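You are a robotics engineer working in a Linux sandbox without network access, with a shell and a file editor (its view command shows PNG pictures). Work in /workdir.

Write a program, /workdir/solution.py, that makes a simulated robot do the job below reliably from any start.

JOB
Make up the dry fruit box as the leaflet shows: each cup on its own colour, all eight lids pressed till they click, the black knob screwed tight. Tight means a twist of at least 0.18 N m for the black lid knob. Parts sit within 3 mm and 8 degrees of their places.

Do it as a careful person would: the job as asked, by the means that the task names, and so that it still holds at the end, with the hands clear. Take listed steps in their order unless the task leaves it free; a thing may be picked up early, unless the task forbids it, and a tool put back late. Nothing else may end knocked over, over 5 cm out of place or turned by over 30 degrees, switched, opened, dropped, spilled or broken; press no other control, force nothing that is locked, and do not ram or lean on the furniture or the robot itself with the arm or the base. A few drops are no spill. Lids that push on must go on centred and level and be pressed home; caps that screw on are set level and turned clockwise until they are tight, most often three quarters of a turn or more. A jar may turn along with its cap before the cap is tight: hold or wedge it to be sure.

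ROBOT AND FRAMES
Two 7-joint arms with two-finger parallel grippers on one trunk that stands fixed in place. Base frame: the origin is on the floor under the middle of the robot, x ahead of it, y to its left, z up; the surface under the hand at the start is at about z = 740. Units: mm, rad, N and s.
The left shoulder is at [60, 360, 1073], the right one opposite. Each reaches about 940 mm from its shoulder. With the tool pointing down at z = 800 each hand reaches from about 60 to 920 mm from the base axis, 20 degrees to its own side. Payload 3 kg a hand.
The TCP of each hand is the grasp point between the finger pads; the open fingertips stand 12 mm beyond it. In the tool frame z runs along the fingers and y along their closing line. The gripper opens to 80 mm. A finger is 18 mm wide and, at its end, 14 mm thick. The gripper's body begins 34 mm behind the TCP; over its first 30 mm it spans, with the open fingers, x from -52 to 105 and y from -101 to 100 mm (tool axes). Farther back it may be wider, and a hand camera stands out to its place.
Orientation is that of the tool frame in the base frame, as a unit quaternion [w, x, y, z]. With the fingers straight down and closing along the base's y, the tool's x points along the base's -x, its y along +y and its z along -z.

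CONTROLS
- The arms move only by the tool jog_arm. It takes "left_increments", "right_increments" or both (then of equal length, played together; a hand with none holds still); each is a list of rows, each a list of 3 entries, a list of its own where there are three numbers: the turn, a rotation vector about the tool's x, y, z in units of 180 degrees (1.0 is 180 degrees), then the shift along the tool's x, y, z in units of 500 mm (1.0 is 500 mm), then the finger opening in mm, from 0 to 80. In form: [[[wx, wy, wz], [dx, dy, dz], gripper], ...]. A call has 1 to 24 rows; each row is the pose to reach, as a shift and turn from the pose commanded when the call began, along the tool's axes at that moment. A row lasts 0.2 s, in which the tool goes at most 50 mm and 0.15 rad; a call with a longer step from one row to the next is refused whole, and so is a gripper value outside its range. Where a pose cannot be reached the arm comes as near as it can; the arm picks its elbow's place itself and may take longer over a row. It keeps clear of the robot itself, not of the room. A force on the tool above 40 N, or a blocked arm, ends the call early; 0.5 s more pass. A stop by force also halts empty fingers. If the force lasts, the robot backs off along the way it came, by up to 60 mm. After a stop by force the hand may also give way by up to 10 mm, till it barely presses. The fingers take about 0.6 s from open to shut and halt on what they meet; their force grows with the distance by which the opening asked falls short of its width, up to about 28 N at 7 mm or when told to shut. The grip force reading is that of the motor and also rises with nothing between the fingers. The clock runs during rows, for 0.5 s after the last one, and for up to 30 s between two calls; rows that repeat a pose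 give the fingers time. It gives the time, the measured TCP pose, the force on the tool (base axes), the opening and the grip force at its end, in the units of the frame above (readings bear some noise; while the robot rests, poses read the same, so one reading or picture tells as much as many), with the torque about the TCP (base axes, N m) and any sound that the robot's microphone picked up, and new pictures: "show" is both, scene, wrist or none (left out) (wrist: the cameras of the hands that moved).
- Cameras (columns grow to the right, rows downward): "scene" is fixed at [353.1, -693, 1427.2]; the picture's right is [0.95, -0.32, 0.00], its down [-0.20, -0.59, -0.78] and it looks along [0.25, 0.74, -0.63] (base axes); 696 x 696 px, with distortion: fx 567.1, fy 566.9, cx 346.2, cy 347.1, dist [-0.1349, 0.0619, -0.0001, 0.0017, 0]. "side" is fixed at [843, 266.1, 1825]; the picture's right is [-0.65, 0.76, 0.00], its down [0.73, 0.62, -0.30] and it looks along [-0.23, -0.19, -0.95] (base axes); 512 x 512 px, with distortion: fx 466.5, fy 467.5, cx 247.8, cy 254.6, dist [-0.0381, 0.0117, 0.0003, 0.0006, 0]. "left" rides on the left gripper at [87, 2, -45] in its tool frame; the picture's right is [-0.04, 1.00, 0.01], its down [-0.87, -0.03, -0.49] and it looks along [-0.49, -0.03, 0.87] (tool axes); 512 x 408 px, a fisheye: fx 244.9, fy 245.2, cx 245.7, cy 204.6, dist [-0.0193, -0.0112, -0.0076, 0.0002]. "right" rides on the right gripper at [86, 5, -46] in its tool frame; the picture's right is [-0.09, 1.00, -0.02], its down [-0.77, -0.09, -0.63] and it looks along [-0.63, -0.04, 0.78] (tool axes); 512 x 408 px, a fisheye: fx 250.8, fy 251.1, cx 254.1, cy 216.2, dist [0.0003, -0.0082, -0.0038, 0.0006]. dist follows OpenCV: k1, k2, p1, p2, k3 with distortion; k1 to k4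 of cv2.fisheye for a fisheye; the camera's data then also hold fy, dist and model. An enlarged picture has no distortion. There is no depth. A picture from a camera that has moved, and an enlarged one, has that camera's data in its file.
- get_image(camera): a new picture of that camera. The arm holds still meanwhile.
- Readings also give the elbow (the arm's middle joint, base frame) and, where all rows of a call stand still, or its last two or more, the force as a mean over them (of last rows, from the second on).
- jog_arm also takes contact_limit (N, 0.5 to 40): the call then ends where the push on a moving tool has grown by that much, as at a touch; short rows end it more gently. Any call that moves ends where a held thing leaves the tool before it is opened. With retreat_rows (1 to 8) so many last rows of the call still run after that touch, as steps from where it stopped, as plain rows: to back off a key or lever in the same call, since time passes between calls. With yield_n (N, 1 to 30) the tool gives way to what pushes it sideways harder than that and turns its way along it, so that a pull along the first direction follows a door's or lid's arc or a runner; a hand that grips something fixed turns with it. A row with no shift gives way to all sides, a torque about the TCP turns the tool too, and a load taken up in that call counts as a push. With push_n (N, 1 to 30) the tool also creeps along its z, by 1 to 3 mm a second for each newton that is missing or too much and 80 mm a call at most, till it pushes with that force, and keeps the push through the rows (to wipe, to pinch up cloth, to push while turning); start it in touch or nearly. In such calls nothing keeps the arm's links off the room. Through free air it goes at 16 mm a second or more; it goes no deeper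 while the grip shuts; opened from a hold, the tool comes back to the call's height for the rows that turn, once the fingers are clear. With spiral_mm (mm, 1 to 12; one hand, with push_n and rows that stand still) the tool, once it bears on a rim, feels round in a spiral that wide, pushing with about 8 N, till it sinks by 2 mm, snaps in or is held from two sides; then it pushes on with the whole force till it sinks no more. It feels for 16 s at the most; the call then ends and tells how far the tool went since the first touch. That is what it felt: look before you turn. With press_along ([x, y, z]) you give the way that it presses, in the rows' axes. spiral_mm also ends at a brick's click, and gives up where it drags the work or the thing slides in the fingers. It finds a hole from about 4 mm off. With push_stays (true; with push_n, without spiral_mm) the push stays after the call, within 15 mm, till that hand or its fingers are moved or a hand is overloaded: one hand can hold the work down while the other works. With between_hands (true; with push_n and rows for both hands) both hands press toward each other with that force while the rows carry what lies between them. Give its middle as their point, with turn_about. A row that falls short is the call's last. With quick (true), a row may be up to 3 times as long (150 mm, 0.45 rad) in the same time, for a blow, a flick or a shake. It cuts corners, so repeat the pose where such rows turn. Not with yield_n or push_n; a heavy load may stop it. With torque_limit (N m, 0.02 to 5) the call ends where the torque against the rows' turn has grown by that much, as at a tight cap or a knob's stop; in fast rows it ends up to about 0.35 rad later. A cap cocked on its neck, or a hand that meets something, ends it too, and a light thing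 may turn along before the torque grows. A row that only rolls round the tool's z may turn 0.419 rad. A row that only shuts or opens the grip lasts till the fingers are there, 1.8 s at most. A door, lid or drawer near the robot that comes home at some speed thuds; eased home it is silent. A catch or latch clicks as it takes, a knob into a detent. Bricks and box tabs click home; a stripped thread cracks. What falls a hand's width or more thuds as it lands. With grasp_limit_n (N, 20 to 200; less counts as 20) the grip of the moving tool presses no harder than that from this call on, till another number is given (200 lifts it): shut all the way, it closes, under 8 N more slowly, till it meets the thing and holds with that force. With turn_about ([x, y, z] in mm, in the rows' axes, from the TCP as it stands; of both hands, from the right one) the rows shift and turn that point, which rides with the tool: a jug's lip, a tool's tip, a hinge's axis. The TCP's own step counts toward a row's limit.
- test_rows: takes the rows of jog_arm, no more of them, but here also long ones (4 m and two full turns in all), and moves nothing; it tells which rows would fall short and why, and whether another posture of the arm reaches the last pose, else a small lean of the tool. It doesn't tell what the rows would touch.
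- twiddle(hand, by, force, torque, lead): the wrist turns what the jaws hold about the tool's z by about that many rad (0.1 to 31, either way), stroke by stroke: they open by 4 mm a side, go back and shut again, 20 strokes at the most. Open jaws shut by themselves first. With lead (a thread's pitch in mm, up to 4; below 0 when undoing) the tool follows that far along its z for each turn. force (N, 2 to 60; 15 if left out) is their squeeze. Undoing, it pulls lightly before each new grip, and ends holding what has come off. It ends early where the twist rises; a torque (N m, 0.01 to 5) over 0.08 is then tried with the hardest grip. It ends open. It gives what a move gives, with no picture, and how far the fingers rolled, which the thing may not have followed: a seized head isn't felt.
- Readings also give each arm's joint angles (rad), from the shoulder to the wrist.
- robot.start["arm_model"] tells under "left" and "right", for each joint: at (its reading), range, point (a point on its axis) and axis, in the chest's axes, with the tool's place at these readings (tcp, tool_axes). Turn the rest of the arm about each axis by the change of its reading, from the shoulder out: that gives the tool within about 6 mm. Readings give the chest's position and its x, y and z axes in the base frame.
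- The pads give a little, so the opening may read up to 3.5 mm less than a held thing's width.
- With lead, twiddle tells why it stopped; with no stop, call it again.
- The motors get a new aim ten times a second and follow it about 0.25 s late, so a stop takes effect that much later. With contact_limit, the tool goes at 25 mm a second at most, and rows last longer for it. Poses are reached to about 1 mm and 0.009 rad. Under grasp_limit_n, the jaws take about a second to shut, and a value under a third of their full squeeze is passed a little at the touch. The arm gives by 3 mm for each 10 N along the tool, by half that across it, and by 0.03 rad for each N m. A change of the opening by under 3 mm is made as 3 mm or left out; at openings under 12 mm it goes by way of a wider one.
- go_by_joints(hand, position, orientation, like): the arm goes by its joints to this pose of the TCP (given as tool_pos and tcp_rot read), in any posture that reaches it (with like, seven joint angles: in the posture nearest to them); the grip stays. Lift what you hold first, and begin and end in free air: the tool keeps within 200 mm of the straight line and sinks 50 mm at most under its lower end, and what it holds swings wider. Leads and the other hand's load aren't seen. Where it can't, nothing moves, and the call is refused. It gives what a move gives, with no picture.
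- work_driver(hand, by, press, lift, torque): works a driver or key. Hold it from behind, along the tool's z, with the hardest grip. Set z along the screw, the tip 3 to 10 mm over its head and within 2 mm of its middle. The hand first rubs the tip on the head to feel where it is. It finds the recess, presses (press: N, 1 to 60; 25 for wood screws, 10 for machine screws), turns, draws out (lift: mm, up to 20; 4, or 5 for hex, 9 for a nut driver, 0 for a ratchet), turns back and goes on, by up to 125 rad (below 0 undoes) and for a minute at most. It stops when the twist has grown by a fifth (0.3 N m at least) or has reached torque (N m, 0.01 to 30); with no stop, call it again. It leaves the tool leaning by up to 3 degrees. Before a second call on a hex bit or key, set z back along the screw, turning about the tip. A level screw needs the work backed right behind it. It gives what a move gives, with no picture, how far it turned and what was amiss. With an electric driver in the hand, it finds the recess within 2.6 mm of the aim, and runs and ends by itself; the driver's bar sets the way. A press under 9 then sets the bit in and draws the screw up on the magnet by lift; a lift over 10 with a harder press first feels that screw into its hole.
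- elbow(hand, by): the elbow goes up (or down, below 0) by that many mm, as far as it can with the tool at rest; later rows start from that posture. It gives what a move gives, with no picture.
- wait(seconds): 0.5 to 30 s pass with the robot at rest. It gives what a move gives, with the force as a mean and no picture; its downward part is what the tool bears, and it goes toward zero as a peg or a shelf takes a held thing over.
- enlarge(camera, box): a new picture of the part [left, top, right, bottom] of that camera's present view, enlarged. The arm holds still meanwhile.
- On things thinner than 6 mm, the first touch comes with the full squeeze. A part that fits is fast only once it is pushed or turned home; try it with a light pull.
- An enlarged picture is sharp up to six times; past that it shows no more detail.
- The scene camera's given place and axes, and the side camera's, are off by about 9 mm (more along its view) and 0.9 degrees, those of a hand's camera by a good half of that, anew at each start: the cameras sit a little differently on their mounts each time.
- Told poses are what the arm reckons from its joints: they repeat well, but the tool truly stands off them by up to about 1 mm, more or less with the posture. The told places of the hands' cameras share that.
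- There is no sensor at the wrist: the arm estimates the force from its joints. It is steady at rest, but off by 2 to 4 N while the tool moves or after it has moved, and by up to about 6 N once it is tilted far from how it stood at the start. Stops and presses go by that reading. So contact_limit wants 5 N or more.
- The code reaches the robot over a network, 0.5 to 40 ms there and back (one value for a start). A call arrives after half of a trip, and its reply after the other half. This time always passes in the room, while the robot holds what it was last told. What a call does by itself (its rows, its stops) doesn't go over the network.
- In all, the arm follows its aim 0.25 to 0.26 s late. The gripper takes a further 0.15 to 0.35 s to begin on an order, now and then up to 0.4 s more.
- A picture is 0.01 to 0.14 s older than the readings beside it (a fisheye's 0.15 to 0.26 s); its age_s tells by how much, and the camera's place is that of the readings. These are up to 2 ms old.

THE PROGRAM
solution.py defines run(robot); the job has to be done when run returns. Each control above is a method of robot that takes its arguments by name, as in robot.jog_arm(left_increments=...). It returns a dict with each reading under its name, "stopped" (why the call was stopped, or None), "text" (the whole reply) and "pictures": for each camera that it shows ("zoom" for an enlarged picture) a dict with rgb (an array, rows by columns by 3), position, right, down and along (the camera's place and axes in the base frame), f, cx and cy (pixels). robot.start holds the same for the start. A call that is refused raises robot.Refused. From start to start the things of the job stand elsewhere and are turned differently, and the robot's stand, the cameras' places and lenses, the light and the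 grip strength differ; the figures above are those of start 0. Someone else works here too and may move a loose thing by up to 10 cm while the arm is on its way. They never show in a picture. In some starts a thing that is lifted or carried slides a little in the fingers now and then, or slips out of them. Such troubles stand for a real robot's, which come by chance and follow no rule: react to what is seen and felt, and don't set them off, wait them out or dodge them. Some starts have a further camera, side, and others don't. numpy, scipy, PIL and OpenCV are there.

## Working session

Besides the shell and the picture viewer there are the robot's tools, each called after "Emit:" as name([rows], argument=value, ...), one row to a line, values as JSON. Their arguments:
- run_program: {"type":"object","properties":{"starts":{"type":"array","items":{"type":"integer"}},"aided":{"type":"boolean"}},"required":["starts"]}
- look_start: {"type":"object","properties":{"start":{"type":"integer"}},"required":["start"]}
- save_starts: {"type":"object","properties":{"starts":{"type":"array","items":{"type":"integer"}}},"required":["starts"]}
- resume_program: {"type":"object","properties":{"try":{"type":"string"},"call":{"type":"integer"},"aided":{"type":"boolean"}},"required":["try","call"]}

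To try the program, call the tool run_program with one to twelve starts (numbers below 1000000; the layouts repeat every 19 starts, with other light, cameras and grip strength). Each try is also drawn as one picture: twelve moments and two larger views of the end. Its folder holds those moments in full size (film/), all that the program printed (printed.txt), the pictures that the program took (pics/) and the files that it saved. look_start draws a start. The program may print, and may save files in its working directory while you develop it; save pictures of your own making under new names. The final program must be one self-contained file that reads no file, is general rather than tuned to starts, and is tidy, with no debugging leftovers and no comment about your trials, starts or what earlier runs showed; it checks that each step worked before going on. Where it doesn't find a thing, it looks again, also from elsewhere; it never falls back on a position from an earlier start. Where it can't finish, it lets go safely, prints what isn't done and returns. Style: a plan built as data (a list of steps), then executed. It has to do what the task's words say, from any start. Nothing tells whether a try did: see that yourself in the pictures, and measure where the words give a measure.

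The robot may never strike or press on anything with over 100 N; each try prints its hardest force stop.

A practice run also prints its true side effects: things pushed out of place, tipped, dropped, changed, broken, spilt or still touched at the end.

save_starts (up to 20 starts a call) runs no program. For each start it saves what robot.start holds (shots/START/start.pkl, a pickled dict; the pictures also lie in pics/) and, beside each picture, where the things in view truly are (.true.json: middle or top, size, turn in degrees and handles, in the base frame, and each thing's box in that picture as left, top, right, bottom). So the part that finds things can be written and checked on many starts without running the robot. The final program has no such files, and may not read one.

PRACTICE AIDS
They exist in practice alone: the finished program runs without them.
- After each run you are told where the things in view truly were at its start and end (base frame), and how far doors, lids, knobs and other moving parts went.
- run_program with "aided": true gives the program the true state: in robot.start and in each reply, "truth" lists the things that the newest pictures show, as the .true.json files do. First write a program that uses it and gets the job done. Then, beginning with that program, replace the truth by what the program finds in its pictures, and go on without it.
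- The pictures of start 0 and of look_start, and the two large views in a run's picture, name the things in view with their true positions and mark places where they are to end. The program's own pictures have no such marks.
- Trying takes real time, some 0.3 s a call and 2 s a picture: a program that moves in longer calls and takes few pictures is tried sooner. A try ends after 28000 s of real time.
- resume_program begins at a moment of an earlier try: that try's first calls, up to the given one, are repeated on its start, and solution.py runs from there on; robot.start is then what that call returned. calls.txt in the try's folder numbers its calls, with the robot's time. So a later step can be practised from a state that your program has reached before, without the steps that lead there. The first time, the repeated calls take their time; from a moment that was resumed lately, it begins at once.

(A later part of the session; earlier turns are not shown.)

```bash
cd /workdir; wc -l src/*.py; cat dev/build.sh; cat src/a_*.py src/b_*.py
```

```text
   89 src/a_geometry.py
  156 src/b_arm.py
   98 src/c_view.py
  235 src/d_fit.py
   86 src/e_parts.py
  433 src/f_bench.py
  170 src/g_plan.py
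  365 src/h_job.py
 1632 total
#!/bin/sh
cd /workdir
if [ "$1" = final ]; then cat src/[a-z]_*.py | grep -v '#dev$' > solution.py; else cat src/[a-z]_*.py dev/rec.py > solution.py; fi
n=$(ls runs | tail -1 | cut -c1-3); cp solution.py dev/builds/$(printf %03d $(expr $n + 1)).py
python3 -m py_compile solution.py && wc -l solution.py; rm -rf __pycache__
"""Makes up the dry fruit box: cups and their lids, the window lid, the collar and the knob."""
import itertools
import re
from collections import Counter
from contextlib import contextmanager, suppress
from copy import copy
from dataclasses import dataclass, replace
from functools import lru_cache

import cv2
import numpy as np
from scipy.ndimage import maximum_filter1d
from scipy.optimize import linear_sum_assignment
from scipy.spatial.transform import Rotation

# ---------------------------------------------------------------- geometry

UP = np.array([0., 0., 1.])
FINGERS_DOWN = np.diag([-1., 1., -1.])


class Trouble(Exception):
    """A step did not work; it may on another attempt."""


class DeadEnd(Exception):
    """The job cannot go on."""


def pose(position, axes=np.eye(3)):
    T = np.eye(4)
    T[:3, :3], T[:3, 3] = axes, position
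    return T


def rot(vector):
    return cv2.Rodrigues(np.array(vector, float))[0]


def rotvec(axes):
    return Rotation.from_matrix(axes).as_rotvec()


def norm(vector):
    return float(np.linalg.norm(vector))


def unit(vector):
    return np.asarray(vector, float) / max(norm(vector), 1e-9)


def wrap(angle):
    return (angle + np.pi) % (2 * np.pi) - np.pi


def heading(angle):
    return np.stack([np.cos(angle), np.sin(angle), np.zeros_like(angle)], -1)


def bearing(vector):
    return float(np.arctan2(vector[1], vector[0]))


def turns(count):
    return np.arange(count) * 2 * np.pi / count


def swing(a, b):
    """The shortest turn from direction a to direction b, as a rotation vector."""
    normal = np.cross(a, np.add(b, [1e-7, 3e-7, 0]))
    return unit(normal) * np.arctan2(norm(normal), np.dot(a, b))


def carried(T, points):
    return np.asarray(points, float) @ T[:3, :3].T + T[:3, 3]


def shifted(T, by):
    return pose(T[:3, 3] + by, T[:3, :3])


def at_height(T, z):
    return shifted(T, UP * (z - T[2, 3]))


def tool_axes(yaw, pitch=0.):
    return rot(UP * yaw) @ FINGERS_DOWN @ rot([0, pitch, 0])


# ---------------------------------------------------------------- the arms

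WIDE = 80.          # full finger opening
TIP = 12.           # fingertips beyond the TCP
MAX_ROWS = 24


@lru_cache(maxsize=64)
def hand_points(opening):
    """Points on the fingers, and on the hand's body, camera and wrist, in the tool frame."""
    fingers = [(x * (9 + up / 30), side * (opening / 2 + y * (14 + .28 * up)), TIP - up)
               for up in range(0, 46, 4) for x in (-1, 0, 1) for y in (0, .5, 1) for side in (-1, 1)]
    profile = (-52, -45), (-40, -39), (-27, -34), (-10, -34), (8, -34), (24, -34), (34, -42)
    body = [(x, y, z) for x, z in profile for y in range(-102, 103, 17)]
    camera = [(x, y, z) for x, z in ((66, -36), (85, -32), (106, -34)) for y in (-20, 0, 20)]
    wrist = [radius * heading(turns(12)) - UP * back for radius, back in ((55, 110), (60, 160), (80, 215))]
    return np.array(fingers), np.vstack([body, camera, *wrist])


class Arm:
    """One arm: its readings, what it can reach, and moves to poses in the base frame."""

    def __init__(self, robot, side):
        self.robot, self.side = robot, side
        self.sign = 1 if side == "left" else -1
        start = robot.start
        model = start["arm_model"][side]
        shoulder, elbow, wrist = np.array(model["point"])[[0, 3, 4]]
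        hand, along = model["tcp"] - wrist, np.array(model["axis"][6])
        self.shoulder = shoulder + start["chest position"]
        self.upper, self.fore = norm(elbow - shoulder), norm(wrist - elbow)
        self.drop, self.crank = abs(hand @ along), norm(np.cross(hand, along))
        self.roll_range = model["range"][6]
        self.opening = WIDE
        self.clicks = 0
        self.read(start)
        self.aim = self.T
        self.lens = start["pictures"][side]
        self.mount = np.linalg.inv(self.T) @ told_pose(self.lens)
        self.mount_error = np.eye(4)

    def read(self, reply):
        w, x, y, z = reply[f"{self.side}_tcp_rot"]
        self.T = pose(reply[f"{self.side}_tool_pos"], Rotation.from_quat([x, y, z, w]).as_matrix())
        self.width = reply[f"{self.side}_gripper_width"]
        self.squeeze = reply[f"{self.side}_grip_force"]
        self.force = np.array(reply[f"{self.side}_wrist_force"])
        self.torque = np.array(reply[f"{self.side}_torque"])
        self.roll = reply[f"{self.side}_joint angles"][6]
        self.clicks += bool(re.search("heard:.*(snap|click)", reply["text"]))
        return reply

    def posture(self, T):
        """Distance from shoulder to wrist, and the last joint's angle, with the elbow up."""
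        along = T[:3, 2]
        back = T[:3, 3] - self.drop * along - self.shoulder
        forearm = back
        for _ in range(3):
            out = unit(forearm - (forearm @ along) * along)
            wrist = back - self.crank * out
            span, line = norm(wrist), unit(wrist)
            dip = np.arccos(np.clip((span ** 2 + self.fore ** 2 - self.upper ** 2) / (2 * span * self.fore), -1, 1)) + .21
            forearm = line * np.cos(dip) - unit(UP - line[2] * line) * np.sin(dip)
        middle = np.mean(self.roll_range)
        return span, middle + wrap(self.sign * np.arctan2(-out @ T[:3, 1], -out @ T[:3, 0]) - middle)

    def strain(self, T):
        """How awkward a pose is: 0 when easy, infinite when out of reach."""
        span, roll = self.posture(T)
        slack = self.upper + self.fore - span
        spare = min(roll - self.roll_range[0], self.roll_range[1] - roll)
        if slack < 16 or span < 225 or spare < .3:
            return np.inf
        return max(0, 1 - slack / 45) ** 2 * 3 + max(0, 1 - span / 300) * 4 + max(0, 1 - spare / 1.2) ** 2

    def lean_and_yaw(self, T):
        """The tool's lean, and its yaw counted the way that the last joint can turn."""
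        lean = swing(-UP, T[:3, 2])
        level = rot(-lean) @ T[:3, :3] @ FINGERS_DOWN
        x, y, _ = T[:3, 3] - self.drop * T[:3, 2] - self.shoulder
        near = np.arctan2(y, x) + self.sign * self.posture(T)[1]
        return lean, near + wrap(np.arctan2(level[1, 0], level[0, 0]) - near)

    def between(self, A, B, step, turn):
        (lean_a, yaw_a), (lean_b, yaw_b) = self.lean_and_yaw(A), self.lean_and_yaw(B)
        way = B[:3, 3] - A[:3, 3]
        count = 1 + int(max(norm(way) / step, (norm(lean_b - lean_a) + abs(yaw_b - yaw_a)) / turn))
        return [pose(A[:3, 3] + t * way, rot(lean_a + t * (lean_b - lean_a)) @ tool_axes(yaw_a + t * (yaw_b - yaw_a)))
                for t in np.arange(1, count + 1) / count]

    def play(self, poses, **options):
        """Runs the poses as rows; stops with the first call that ends early."""
        for first in range(0, len(poses), MAX_ROWS):
            chunk = poses[first:first + MAX_ROWS]
            steps = [np.linalg.inv(self.aim) @ T for T in chunk]
            rows = [[(rotvec(D[:3, :3]) / np.pi).tolist(), (D[:3, 3] / 500).tolist(), self.opening] for D in steps]
            reply = self.read(self.robot.jog_arm(**{f"{self.side}_increments": rows}, **options))
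            self.aim = chunk[-1]
            if reply["stopped"] or "out of reach" in reply["text"] or "push_n" in options:
                self.aim = pose(self.T[:3, 3], self.aim[:3, :3])
            self.resync(reply)
            if reply["stopped"] or "out of reach" in reply["text"]:
                break
        return reply

    def resync(self, reply):
        """Rows count from the commanded pose; where that is in doubt, the measured one stands in for it."""
        miss = np.linalg.inv(self.aim) @ self.T
        if "the measured one" in reply["text"] or norm(rotvec(miss[:3, :3])) > .02:
            self.aim = self.T
        elif norm(miss[:3, 3]) > 1.5:
            self.aim = pose(self.T[:3, 3], self.aim[:3, :3])

    def move(self, *goals, opening=None, step=45., turn=.14, rest=0, **options):
        if opening is not None:
            self.opening = float(np.clip(opening, 0, WIDE))
        poses = [T for A, B in zip((self.aim,) + goals, goals) for T in self.between(A, B, step, turn)]
        return self.play(poses + poses[-1:] * rest, **options)

    def turn(self, angle, **options):
        """Rolls the hand clockwise, as seen from above; gives the twist that it then reads."""
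        self.move(self.aim @ pose(0, rot(UP * angle)), turn=.2, **options)
        return self.torque[2]

    def wind_back(self, angle):
        """Rolls the hand back till it has room to turn clockwise by the angle."""
        room = abs(self.roll - self.roll_range[self.sign < 0]) - .4
        if room < angle:
            self.turn(room - angle)

    def twiddle(self, **options):
        reply = self.read(self.robot.twiddle(hand=self.side, **options))
        self.aim, self.opening = self.T, min(self.width, WIDE)
        return reply

    def park(self):
        home = pose([330, 540 * self.sign, 1100], tool_axes(0))
        if norm(home[:3, 3] - self.T[:3, 3]) > 10:
            self.move(at_height(self.T, max(self.T[2, 3], 960)), home)

    def camera(self):
        return self.T @ self.mount @ self.mount_error

    def look(self, centre=None, radius=None):
        """A picture from the hand: all of it, or enlarged round a ball in the room."""
        if centre is None:
            return View(self.robot.get_image(camera=self.side)["pictures"][self.side], self)
        whole = View(self.lens, self, self.T @ self.mount)
        rows, columns = whole.rgb.shape[:2]
        angle = np.arcsin(min(radius / norm(centre - whole.T[:3, 3]), 1))
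        half = np.clip(whole.focal[0] * angle, 42, 135)
        u, v = np.clip(whole.project(centre), half, [columns - half, rows - half])
        box = [int(u - half), int(v - half), int(u + half), int(v + half)]
        return View(self.robot.enlarge(camera=self.side, box=box)["pictures"]["zoom"], self)
```

```bash
cd /workdir; cat src/c_*.py src/d_*.py
```

```text
# ---------------------------------------------------------------- pictures

HUES = {"red": (358, 14), "orange": (22, 13), "yellow": (47, 15), "green": (132, 28), "blue": (216, 28), "purple": (270, 28)}
COLOURS = (*HUES, "white")


def told_pose(picture):
    axes = np.column_stack([picture["right"], picture["down"], picture["along"]])
    return pose(picture["position"], Rotation.from_matrix(axes).as_matrix())


def sample(image, uv):
    uv = np.asarray(uv, np.float32)
    return cv2.remap(image, uv[..., 0], uv[..., 1], cv2.INTER_LINEAR, borderMode=cv2.BORDER_REPLICATE)


def hsv(rgb):
    """Hue in degrees, saturation and value from 0 to 1."""
    rgb = np.asarray(rgb, np.float32)
    return np.moveaxis(cv2.cvtColor(rgb.reshape(-1, 1, 3) / 255, cv2.COLOR_RGB2HSV).reshape(rgb.shape), -1, 0)


def hue_gap(hue, colour):
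    """How far a hue lies from a colour's, in widths of that colour's band."""
    middle, width = HUES[colour]
    return ((hue - middle + 180) % 360 - 180) / width


def likeness(rgb):
    """How well the pixels match each of COLOURS, from 0 to 1."""
    hue, saturation, value = hsv(rgb)
    vivid = np.clip((saturation - .25) / .2, 0, 1) * np.clip(value / .1, 0, 1)
    tints = [vivid * np.exp(-hue_gap(hue, colour) ** 2) for colour in HUES]
    return np.array(tints + [np.clip((.4 - saturation) / .2, 0, 1) * np.clip((value - .25) / .3, 0, 1)], np.float32)


class View:
    """A picture from a hand camera, with that camera's place."""

    def __init__(self, picture, arm, told=None):
        self.arm, self.rgb = arm, picture["rgb"]
        self.told = told_pose(picture) if told is None else told
        self.focal = np.array([picture["f"], picture.get("fy", picture["f"])])
        self.middle = np.array([picture["cx"], picture["cy"]])
        self.fisheye = picture["dist"] if picture.get("model") == "fisheye" else None
        self.smooth = cv2.GaussianBlur(self.rgb.astype(np.float32), (0, 0), .9)
        grain = np.median(np.linalg.norm(np.diff(self.smooth[::4], axis=1), axis=-1))
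        self.faintest = max(2.5, 3.5 * grain)
        self.opening = arm.width
        self.screens = ()   # things that hide what is behind them

    def past(self, *screens):
        view = copy(self)
        view.screens = screens
        return view

    @property
    def T(self):
        return self.told @ self.arm.mount_error

    def project(self, points, T=None):
        T = self.T if T is None else T
        local = (np.asarray(points, float) - T[:3, 3]) @ T[:3, :3]
        if self.fisheye is None:
            scale = 1 / np.maximum(local[..., 2], 1.)
        else:
            radius = np.hypot(local[..., 0], local[..., 1]) + 1e-9
            angle = np.minimum(np.arctan2(radius, local[..., 2]), 1.4)
            scale = angle * np.polyval([*self.fisheye[::-1], 1], angle ** 2) / radius
        return local[..., :2] * scale[..., None] * self.focal + self.middle

    def holds(self, uv, margin=3):
        inside = ((uv > margin) & (uv < np.array(self.rgb.shape[1::-1]) - 1 - margin)).all(-1)
        if self.fisheye is not None:
            inside &= np.linalg.norm((uv - self.middle) / self.focal, axis=-1) < 1.
        return inside

    def behind_fingers(self, points):
        to_tool = self.arm.mount @ np.linalg.inv(self.told)
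        eye = carried(to_tool, self.T[:3, 3])
        rays = carried(to_tool, points) - eye
        hidden = np.zeros(points.shape[:-1], bool)
        for x in (-10., 0., 10.):
            share = (x - eye[0]) / np.minimum(rays[..., 0], -1e-6)
            _, y, z = np.moveaxis(eye + rays * share[..., None], -1, 0)
            out = np.abs(y) - self.opening / 2
            hidden |= (share < 1) & (z < TIP + 1) & (out > -1) & (out < 17 + np.clip(-z, 0, 15))
        return hidden

    def plan(self, centre, half, step):
        """The picture laid on the level plane through centre: colours, points, and which are seen."""
        offsets = np.arange(-half, half + step, step)
        x, y = np.meshgrid(offsets, offsets)
        points = centre + np.stack([x, y, 0 * x], -1)
        uv = self.project(points)
        return sample(self.smooth, uv), points, self.holds(uv)


# ---------------------------------------------------------------- fitting shapes to pictures

def crosses(points, eye, solids, behind=False):
    """Which lines from the eye to the points (or on behind them) pass through one of the cylinders."""
    rays = eye - points
    rise = np.where(np.abs(rays[:, 2]) < 1e-6, 1e-6, rays[:, 2])
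    crossed = np.zeros(len(points), bool)
    for x, y, radius, low, high in solids:
        shares = [(z - points[:, 2]) / rise for z in (low + .3, high - .3)]
        enter, leave = np.sort(np.clip(shares, -1 if behind else 0, 1), 0)
        start = points[:, :2] - [x, y]
        nearest = np.clip(-(start * rays[:, :2]).sum(1) / ((rays[:, :2] ** 2).sum(1) + 1e-9), enter, leave)
        crossed |= (enter < leave) & (np.linalg.norm(start + nearest[:, None] * rays[:, :2], axis=1) < radius - .3)
    return crossed


@dataclass(frozen=True)
class Shape:
    """The edges of a part at scale 1, with the origin in the middle of its foot."""
    rings: tuple            # (x, y, radius, height)
    solids: tuple = ()      # (x, y, radius, low, high): cylinders that hide what is behind them
    flanks: tuple = ()      # (radius, low, high): cylinders whose side lines show
    mouth: tuple = ()       # (radius, height): an opening through which all below it is seen
    smooth: bool = False    # only its silhouette shows

    def outline(self, eye):
        """Points on the edges that show from eye, and the edges' directions there."""
        points, along = [], []
        for x, y, radius, height in self.rings:
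            angles = turns(int(np.clip(2.2 * radius, 16, 100)))
            points.append(radius * heading(angles) + [x, y, height])
            along.append(heading(angles + np.pi / 2))
        for radius, low, high in self.flanks:
            if norm(eye[:2]) > max(1.5 * radius, .3 * abs(eye[2])):
                heights = np.arange(low + 1, high, 2.5)[:, None]
                for side in (-1, 1):
                    angle = np.arctan2(eye[1], eye[0]) + side * np.arccos(radius / norm(eye[:2]))
                    points.append(radius * heading(angle) + heights * UP)
                    along.append(np.ones_like(heights) * UP)
        points, along = np.vstack(points), np.vstack(along)
        shows = ~self.hides(points, eye)
        return points[shows], along[shows]

    def hides(self, points, eye):
        hidden = crosses(points, eye, self.solids, self.smooth)
        if self.mouth:
            radius, height = self.mouth
            crossing = points + (eye - points) * ((height - points[:, 2]) / (eye[2] - points[:, 2]))[:, None]
            hidden |= (points[:, 2] < height - 3) & (np.linalg.norm(crossing[:, :2], axis=1) > radius)
        return hidden


@dataclass(eq=False)
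class Thing:
    kind: str
    shape: Shape
    T: np.ndarray
    scale: float
    colour: str = ""        # of cups alone
    tint: tuple = ()        # its colour as the camera saw it
    match: float = 0.       # the share of its outline that was last found in the pictures
    snags: tuple = ()       # closing lines along which the fingers failed to take it

    @property
    def part(self):
        return self.kind, self.colour

    @property
    def foot(self):
        return self.T[:3, 3]

    @property
    def axis(self):
        return self.T[:3, 2]

    @property
    def tilt(self):
        return float(np.arccos(np.clip(self.T[2, 2], -1, 1)))

    @property
    def fallen(self):
        return self.tilt > .7

    @property
    def hub(self):
        """The point of its axis at the height of its first ring."""
        return self.point(self.shape.rings[0][3])

    def point(self, height):
        return self.foot + self.axis * height * self.scale

    def local(self, points):
        return carried(np.linalg.inv(self.T), points) / self.scale

    def turned_to(self, axis):
        return replace(self, T=pose(self.hub, rot(swing(self.axis, axis))) @ shifted(self.T, -self.hub))

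    def tumbled_to(self, axis):
        """Turned about the middle of its body."""
        turned, middle = self.turned_to(axis), np.mean(self.shape.solids[0][3:])
        return turned.moved(self.point(middle) - turned.point(middle))

    def moved(self, by):
        return replace(self, T=shifted(self.T, by))

    def along_sight(self, view, rises):
        """The thing as it would lie higher or lower on the same line of sight."""
        ray = view.T[:3, 3] - self.hub
        return [self.moved(ray * rise / ray[2]) for rise in rises]

    def trace(self, view):
        """Its outline in a view: the shape's points, their pixels, the normals there, pixels per mm."""
        eye = view.T[:3, 3]
        points, along = self.shape.outline(self.local(eye))
        room = carried(self.T, points * self.scale)
        uv = view.project(room)
        tangent = view.project(room + along @ self.T[:3, :3].T) - uv
        length = np.linalg.norm(tangent, axis=1) + 1e-9
        normal = np.stack([tangent[:, 1], -tangent[:, 0]], 1) / length[:, None]
        keep = view.holds(uv) & ~view.behind_fingers(room)
        for screen in view.screens:
            keep &= ~screen.shape.hides(screen.local(room), screen.local(eye))
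        return points[keep], uv[keep], normal[keep], float(np.max(length[keep], initial=.1))


def slopes_across(view, uv, normal, span):
    """How fast the colour changes along each normal, at offsets of up to span pixels."""
    offsets = np.arange(-span - 1, span + 1.01, .5)
    across = uv[:, None] + normal[:, None] * offsets[:, None]
    tangent = normal[:, None, ::-1] * [1, -1]
    profile = sum(sample(view.smooth, across + k * tangent) for k in (-1.5, 0, 1.5)) / 3
    slope = np.linalg.norm(profile[:, 2:] - profile[:, :-2], axis=-1)
    return slope[:, :-2], slope[:, 1:-1], slope[:, 2:], offsets[2:-2]


def find_edges(thing, view, reach):
    """Seeks the edge near each outline point, up to reach (mm) across it."""
    points, uv, normal, density = thing.trace(view)
    if len(points) < 8:
        return (view, points[:0], uv[:0], normal[:0]), np.zeros(0, bool)
    span = float(np.clip(reach * density, 1.5, 30))
    before, at, after, offsets = slopes_across(view, uv, normal, span)
    worth = (at >= before) * (at > after) * np.minimum(at, 30) * np.exp(-(offsets / span) ** 2)
    best = np.arange(len(uv)), worth.argmax(1)
    bend = np.minimum(before[best] - 2 * at[best] + after[best], -1e-6)
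    offset = offsets[best[1]] + .25 * (before[best] - after[best]) / bend
    found = (worth[best] > 0) & (at[best] > view.faintest)
    close = found & (np.abs(offset) < max(.8, .5 * density))
    return (view, points[found], (uv + normal * offset[:, None])[found], normal[found]), close


def slide(thing, view, reach):
    """Shifts the thing level, by up to reach (mm), to where most edges lie under its outline."""
    points, uv, normal, density = thing.trace(view)
    if len(points) < 20:
        return replace(thing, match=0.)
    grid = np.linspace(-reach, reach, 13)
    shifts = np.array([(x, y, 0) for x in grid for y in grid])
    middle = thing.hub
    moves = (view.project(middle + shifts) - view.project(middle)) @ normal.T
    before, at, after, offsets = slopes_across(view, uv, normal, np.abs(moves).max() + 1)
    crests = ((at >= before) * (at > after) * at ** 2 / (at ** 2 + (2 * view.faintest) ** 2)).astype(np.float32)
    width = 2 * int(max(1, density * reach / 6)) + 1
    crests = cv2.blur(cv2.dilate(crests, np.ones((1, width))), (width, 1))
    columns = np.clip(np.round((moves - offsets[0]) * 2).astype(int), 0, len(offsets) - 1)
    scores = crests[np.arange(len(uv)), columns].mean(1)
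    return replace(thing, T=shifted(thing.T, shifts[scores.argmax()]), match=float(scores.max()))


def leeway(shift=0., rise=0., tilt=0., turn=0 * UP, scale=0., mount=0.):
    """The ways in which a fit may change a thing, a row for each, as long as it may be expected to be off."""
    ways = np.diag([shift, shift, rise, tilt, tilt, 0., scale, *[mount * 5] * 3, *[mount * .01] * 3])
    ways[5, 3:6] = turn
    return ways[ways.any(1)]


def fit(thing, views, slack, reaches=(2.5, 1.8, 1.2, 1.), marks=None):
    """The thing moved so that its outline lies on the edges in the views.

    marks are matches to begin with. With leeway for the mount, the camera's is corrected too.
    """
    values, units = np.zeros(len(slack)), np.eye(len(slack))
    arm = views[0].arm
    mount, pivot = arm.mount_error, thing.hub

    def state(amounts):
        x = amounts @ slack
        T = pose(pivot + x[:3], rot(x[3:6])) @ shifted(thing.T, -pivot)
        arm.mount_error = mount @ pose(x[7:10], rot(x[10:13]))
        return replace(thing, T=T, scale=thing.scale + x[6])

    def misses(amounts, matches):
        moved = state(amounts)
        return np.concatenate([((view.project(carried(moved.T, points * moved.scale)) - uv) * normal).sum(1)
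                               for view, points, uv, normal in matches])

    for reach in ([None] * 2 if marks else []) + list(reaches):
        matches = marks if reach is None else [find_edges(state(values), view, reach)[0] for view in views]
        miss = misses(values, matches)
        if len(miss) < 12:
            break
        slopes = np.stack([misses(values + step, matches) - miss for step in units * 1e-3], 1) * 1e3
        change = 0 * values
        for _ in range(5):
            left = miss + slopes @ change
            weighted = slopes.T * .3 / (1 + (left / max(.5, 2 * np.median(np.abs(left)))) ** 2)
            change = -np.linalg.solve(weighted @ slopes + units, weighted @ miss + values)
        values += change
    result = state(values)
    result.match = agreement(result, views)
    return result


def agreement(thing, views):
    """The share of the outline that lies on edges; a thing that is mostly hidden cannot score high."""
    close = np.concatenate([find_edges(thing, view, 1.6)[1] for view in views])
    unhidden = sum(len(thing.trace(view.past())[0]) for view in views if view.screens)
    return float(close.sum() / max(len(close), 30, .5 * unhidden))


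def settle(thing, view, slack, others=(), reach=8.):
    """The best fit near the thing's place; one of the other guesses has to fit clearly better."""
    thorough = thing.shape.smooth or thing.fallen
    others = sorted((slide(guess, view, reach) for guess in others), key=lambda guess: -guess.match)
    guesses = [slide(thing, view, reach)] + others[:None if thorough else 5]
    reaches = (5, 4, 3) * thorough + (2.5, 1.8, 1.2, 1.)
    fits = [fit(slide(guess, view, min(reach, 3.)), [view], slack, reaches) for guess in guesses]
    return max(fits, key=lambda found: found.match + .04 * (found is fits[0]) - .08 * (found.tilt > 2))


def leanings(tilt, count):
    """Directions all round at a tilt from the vertical."""
    return list(UP * np.cos(tilt) + heading(turns(count)) * np.sin(tilt))
```

```bash
cd /workdir; cat src/e_*.py; sed -n 1,220p src/f_*.py
```

```text
# ---------------------------------------------------------------- the parts (mm, at scale 1)

SEAT_PITCH = 61.65
SEATS = np.vstack([[0, 0, 0], SEAT_PITCH * heading(turns(6))])
SEAT_DISC = 20.7        # radius of a seat's coloured disc
BOX_FLOOR = 3.          # the seats' height over the board
BOX_RADIUS = 96.2
BOX_RIM = 56.           # over the seats
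COVER_ON_BOX = 48.5     # the window lid's foot over the seats
WASHER = 12.6           # the collar's place over the window lid's foot
STUD = 33.              # the stud's tip over the window lid's foot
THREAD = 6.5            # how far the knob sinks as it is screwed on
LEAD = 1.25             # the thread's pitch
BOARD = 12.             # the board's thickness


@dataclass(frozen=True)
class Kind:
    shape: Shape
    bulk: tuple             # (radius, top): cylinders that enclose it
    width: float            # where the fingers take it
    hold: tuple             # the heights between which they take it
    level: float            # its foot over the seats when it is set in its place


KINDS = {
    "cup": Kind(Shape(rings=((0, 0, 21.5, 33.5), (0, 0, 26.5, 32.5), (0, 0, 26.5, 1.5)),
                      solids=((0, 0, 26.5, 1.5, 32.5),), flanks=((26.5, 2, 32),)),
                bulk=((26.5, 33.5),), width=53., hold=(16.5, 33.5), level=1.1),
    "lid": Kind(Shape(rings=((0, 0, 29.5, 8.5), (0, 0, 25.5, 8.5), (0, 0, 6.6, 23)),
                      solids=((0, 0, 7, 8.5, 23),), flanks=((7, 9, 22),)),
                bulk=((29.5, 8.5), (7, 24)), width=14., hold=(10, 24), level=28.2),
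    "cover": Kind(Shape(rings=((0, 0, 81, 11), (0, 0, 99.6, 10.4), (0, 0, 12, WASHER)),
                        solids=((0, 0, 5, WASHER, STUD),), flanks=((5, 14, 25),)),
                  bulk=((100, 11), (5, STUD)), width=10., hold=(14.2, 28), level=COVER_ON_BOX),
    "collar": Kind(Shape(rings=((0, 0, 17, 9), (0, 0, 6.45, 12), (0, 0, 17, 0)),
                         solids=((0, 0, 17, 0, 9),), flanks=((17, 1, 8),)),
                   bulk=((17, 12),), width=34., hold=(1.5, 9), level=COVER_ON_BOX + WASHER),
    "knob": Kind(Shape(rings=((0, 0, 17, 21.7), (0, 0, 17, 15.7), (0, 0, 17, 27.8), (0, 0, 10.2, 0), (0, 0, 12.5, 32)),
                       solids=((0, 0, 17, 15.7, 27.8), (0, 0, 10.2, 0, 16.5), (0, 0, 12.5, 27, 32), (0, 0, 15, 27, 30)),
                       flanks=((17, 15.7, 27.8), (10.2, 0, 13)), smooth=True),
                 bulk=((17, 32),), width=34., hold=(14.5, 29), level=COVER_ON_BOX + STUD - 1.7 - THREAD),
}


def box_shape(filling, covered=False):
    """The box with what its seats hold so far: None, "cup" or "lid" for each."""
    def rings_of(kind, x=0, y=0):
        return [(x, y, radius, KINDS[kind].level + height) for _, _, radius, height in KINDS[kind].shape.rings[:2]]

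    if covered:
        return Shape(tuple(rings_of("cover")))
    rings, solids = [(0, 0, BOX_RADIUS, BOX_RIM)], []
    for (x, y, _), content in zip(SEATS, filling):
        if content:
            rings += rings_of(content, x, y)
            solids += [(x, y, radius - .5, 0, KINDS[content].level + top - 1) for radius, top in KINDS[content].bulk]
        else:
            rings.append((x, y, SEAT_DISC, 0))
    return Shape(tuple(rings), tuple(solids), mouth=(BOX_RADIUS - 3, BOX_RIM))


def girth(thing):
    return KINDS[thing.kind].bulk[0][0] * thing.scale


def as_block(thing):
    solids = [(0, 0, radius + 1.5, -1, top + 1) for radius, top in KINDS[thing.kind].bulk]
    return replace(thing, shape=Shape((), tuple(solids)))


def overlaps(thing, others):
    return any(norm((thing.hub - other.hub)[:2]) < girth(other) + 5 for other in others)


def underside(thing):
    """Points round the lower and upper edge of the thing's widest part."""
    radius, top = KINDS[thing.kind].bulk[0]
    ring = radius * heading(turns(16))
    return carried(thing.T, np.vstack([ring, ring + UP * top]) * thing.scale)


def lowest(thing):
    return underside(thing)[:, 2].min()


# ---------------------------------------------------------------- finding things

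def spot_seats(view, centre, half):
    """Finds the ring of coloured seats: a score of up to 7, each seat's middle, and its colour."""
    step = 3.
    rgb, points, seen = view.plan(centre, half, step)
    tints = likeness(rgb) * seen
    discs = np.array([cv2.blur(tint, (11, 11)) for tint in tints])
    best = (-1.,)
    for yaw in np.linspace(-np.pi / 6, np.pi / 6, 12, endpoint=False):
        cells = np.round(SEATS @ rot(UP * yaw).T / step).astype(int)
        under = np.array([np.roll(discs, (-j, -i), (1, 2)) for i, j, _ in cells])
        score = np.minimum(under.max(0).sum(0), under.max(1).sum(0))
        j, i = np.unravel_index(score.argmax(), score.shape)
        if score[j, i] > best[0]:
            best = score[j, i], points[j, i] + cells * step, under[:, :, j, i]
    score, middles, table = best
    colours = linear_sum_assignment(-table)[1]
    for middle, colour in zip(middles, colours):
        for _ in range(3):
            weights = tints[colour] ** 2 * (np.linalg.norm(points - middle, axis=-1) < 27)
            middle += np.tensordot(weights, points - middle, 2) / (weights.sum() + 1e-3)
    return score, middles, [COLOURS[colour] for colour in colours]


def disc_mean(image, radius):
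    size = 2 * int(round(radius)) + 1
    kernel = cv2.getStructuringElement(cv2.MORPH_ELLIPSE, (size, size)).astype(np.float32)
    return cv2.filter2D(np.asarray(image, np.float32), -1, kernel / kernel.sum())


def blackness(rgb):
    return np.clip((26 - np.ptp(rgb, axis=-1)) / 14, 0, 1) * np.clip((125 - rgb.max(-1)) / 50, 0, 1)


def ring_score(rgb, seen, radii):
    """For each pixel, the share of the rings round it (radii in pixels) on which an edge lies."""
    dy, dx = np.gradient(rgb, axis=(0, 1))
    power = (dx ** 2 + dy ** 2).sum(-1) + 1e-6
    score = np.zeros(seen.shape, np.float32)
    angles = turns(32)[:16]
    for angle in angles:
        c, s = np.cos(angle), np.sin(angle)
        along = ((c * dx + s * dy) ** 2).sum(-1)
        edge = cv2.dilate((seen * (along / power) ** 4 * along / (along + 25)).astype(np.float32), np.ones((2, 2)))
        for radius in (*radii, *-np.array(radii)):
            score += np.roll(edge, (round(radius * s), round(radius * c)), (0, 1))
    return score / (2 * len(radii) * len(angles))


def tint_round(thing, view, radius, height):
    ring = radius * heading(turns(40)) + UP * height
    return np.median(sample(view.smooth, view.project(carried(thing.T, ring * thing.scale))[None])[0], 0)


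def tint_of(thing, view):
    """The colour of the thing's upper side."""
    if thing.kind == "knob":
        return tint_round(thing, view, 9, 23)
    if thing.fallen:
        lying = np.sin(thing.tilt)
        return tint_round(thing.moved(UP * girth(thing) * lying), view, 5, 17 * lying)
    return tint_round(thing, view, *np.mean(thing.shape.rings[:2], 0)[2:])


def right_way_round(cup, view):
    """A fallen cup has the same outline either way round, but its bottom is plain and its top is not."""
    facing = cup if cup.axis @ (view.T[:3, 3] - cup.point(17)) > 0 else cup.tumbled_to(-cup.axis)
    rim, inside = (tint_round(facing, view, radius, 33.5) for radius in (23.5, 14))
    print('    mouth', round(norm(rim - inside) / norm(rim), 2), round(facing.axis @ unit(view.T[:3, 3] - facing.hub), 2))  #dev
    return facing if norm(rim - inside) > .2 * norm(rim) else facing.tumbled_to(-facing.axis)


def unlike(rgb, colour):
    """How far a tint is from a named colour; under 1 it may pass for it."""
    hue, saturation, value = hsv(rgb)
    if colour == "white":
        return saturation / .3 + (value < .38)
    return np.hypot(hue_gap(hue, colour) / 1.8, .25 / max(saturation, .01))


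class Bench:
    """What is known of the box, the loose parts and their surroundings."""

    GOOD = {"cup": .68, "lid": .68, "cover": .6, "collar": .58, "knob": .8}

    def __init__(self, arms, wanted):
        self.arms = arms
        self.box = None
        self.board = 755.       # the height of the board that the parts lie on; a guess till the box is measured
        self.frame = None       # the box's first pose, which tells how the board lies
        self.seat_colours = []
        self.done = []          # (kind, seat) of the parts that are in their places
        self.loose = []
        self.wanted = Counter(wanted)
        self.area, self.back = None, np.inf

    @property
    def scale(self):
        return self.box.scale

    def part(self, kind, T):
        return Thing(kind, KINDS[kind].shape, T, self.scale)

    def place_of(self, kind, seat):
        """A part as it sits when it is in its place."""
        foot = SEATS[self.seat_colours.index(seat) if seat else 0] + UP * KINDS[kind].level
        return replace(self.part(kind, pose(carried(self.box.T, foot * self.scale))), colour=seat if kind == "cup" else "")

    def on_board(self, thing):
        return thing.moved(UP * (self.board - lowest(thing)))

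    def in_place(self, thing, seat):
        off = thing.foot - self.place_of(thing.kind, seat).foot
        return norm(off[:2]) < 4.5 and abs(off[2]) < 4 and thing.tilt < .1

    @property
    def fitted(self):
        return [self.place_of(*part) for part in self.done]

    @property
    def covered(self):
        return ("cover", "") in self.done

    @property
    def filled_box(self):
        filling = [next((kind for kind in ("lid", "cup") if (kind, seat) in self.done), None) for seat in self.seat_colours]
        return replace(self.box, shape=box_shape(filling, self.covered))

    def use(self, arm):
        for other in self.arms:
            if other is not arm:
                other.park()
        return arm

    def nearest_arms(self, point):
        return sorted(self.arms, key=lambda arm: norm(arm.shoulder - point))

    def viewpoints(self, arm, target, distances, slants, rays=(.45,)):
        """Reachable poses from which the hand's camera has the target in view."""
        for distance, slant, ray, yaw in itertools.product(distances, slants, rays, turns(12)):
            for side in turns(8 if slant else 1):
                back = UP * np.cos(slant) + heading(side) * np.sin(slant)
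                axes = tool_axes(yaw)
                axes = rot(swing(axes @ [-np.sin(ray), 0, np.cos(ray)], -back)) @ axes
                T = pose(target + distance * back - axes @ arm.mount[:3, 3], axes)
                ahead, _, above = T[:3, 3] - target
                if axes[2, 2] < -.82 and above > 140 + 2 * max(ahead, 0) and arm.strain(T) < .6:
                    yield T

    def look_down(self, target, height, radius=165.):
        """An enlarged picture of a place from as straight above it as an arm can get."""
        for slant, arm in itertools.product((0., .2, .4, .6), self.nearest_arms(target)):
            poses = list(self.viewpoints(arm, target, [height], [slant]))
            if poses:
                goal = min(poses, key=lambda T: arm.strain(T) + .2 * abs(arm.posture(T)[1] - arm.roll))
                self.use(arm).move(at_height(arm.aim, max(arm.aim[2, 3], self.board + 150)), goal, opening=WIDE, rest=1)
                return arm.look(target, radius) if radius else arm.look()
        raise Trouble("no arm can look at a place that it has to see")

    # -- the box and the cameras

    def find_box(self):
        for x, y in ((640, 90), (640, -150), (620, 300), (480, 0), (780, 0)):
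            target = np.array([x, y, self.board])
            score, middles, colours = spot_seats(self.look_down(target, 400, None), target, 330)
            print('box score', score)  #dev
            if score > 4.5:
                break
        else:
            raise Trouble("the box is not to be seen")
        self.seat_colours = colours
        x, y, _ = middles[1] - middles[4]
        guess = Thing("box", Shape(box_shape([None] * 7).rings[1:], mouth=(BOX_RADIUS - 3, BOX_RIM)),
                      pose(middles.mean(0), rot(UP * np.arctan2(y, x))), 1.)
        self.box = guess
        sights = {arm: self.circle_box(arm) for arm in self.arms}
        fits = [fit(guess, views, leeway(20, 15, 0, .2 * UP, .08, 1), (5, 4, 3, 2, 1.5, 1), marks) for views, marks in sights.values()]
        print([(f.foot.round(1), round(f.scale, 4), round(f.match, 2)) for f in fits])  #dev
        if min(box.match for box in fits) < .5:
            raise Trouble("the pictures of the box do not agree")
        scale, z = np.mean([(box.scale, box.foot[2]) for box in fits], 0)
        for box, (views, _) in zip(fits, sights.values()):
            self.box = fit(replace(box, T=at_height(box.T, z), scale=scale), views, leeway(5, turn=.05 * UP, mount=1), (4, 3, 2, 1, 1))
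            print(self.box.foot, self.box.match, views[0].arm.mount_error[:3, 3])  #dev
        self.board, self.frame = z - BOX_FLOOR * scale, self.box.T

    def track_box(self, view, others=()):
        """Measures the box anew, with what it holds by now; tells whether it was seen."""
        box = self.filled_box
        others = [replace(box, T=T) for T in (*others, *(box.T @ pose(0, rot(UP * yaw)) for yaw in (-.1, -.05, .05, .1)))]
        seen = settle(box, view, leeway(10, 1.5, turn=.1 * UP), others)
        print('track box', (seen.foot - box.foot).round(1), round(np.degrees(bearing(seen.T[:, 0]) - bearing(box.T[:, 0])), 1), round(seen.match, 2))  #dev
        if seen.match > .5 and abs(seen.foot[2] - BOX_FLOOR - self.board) < 5:
            self.box = seen
        return self.box is seen

    def refind_box(self):
        """Looks for the box from above, where it is no longer seen at its place."""
        for offset in ([0, 0, 0], [-60, 90, 0], [-60, -90, 0]):
            view = self.look_down(self.box.point(BOX_RIM) + offset, 340, 200)
            rgb, points, seen = view.plan(self.box.point(BOX_RIM), 260, 2.)
            score = ring_score(rgb, seen, [(81 if self.covered else BOX_RADIUS) * self.scale / 2])
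            peaks = score == cv2.dilate(score, np.ones((11, 11)))
            middles = points[peaks][np.argsort(-score[peaks])[:4]] - UP * BOX_RIM * self.scale
            yaws = np.linspace(-.5, .5, 21)
            if self.track_box(view, [pose(foot, self.box.T[:3, :3] @ rot(UP * yaw)) for foot in middles for yaw in yaws]):
                self.track_box(view)
                return
        raise Trouble("the box is not to be seen")

    def circle_box(self, arm):
        """Pictures of the box from poses as unlike as can be, which tell how the camera is mounted."""
        centre = self.box.foot
        poses = list(self.viewpoints(arm, centre, (205, 270, 370), (0, .28, .55), (.15, .6)))
        if len(poses) < 6:
            raise Trouble("an arm cannot look into the box")
        traits = np.array([[*T[:3, 0], *3 * T[:3, 2], norm((T @ arm.mount)[:3, 3] - centre) / 80] for T in poses])
        chosen = [int(traits[:, -1].argmin())]
        while len(chosen) < 6:
```

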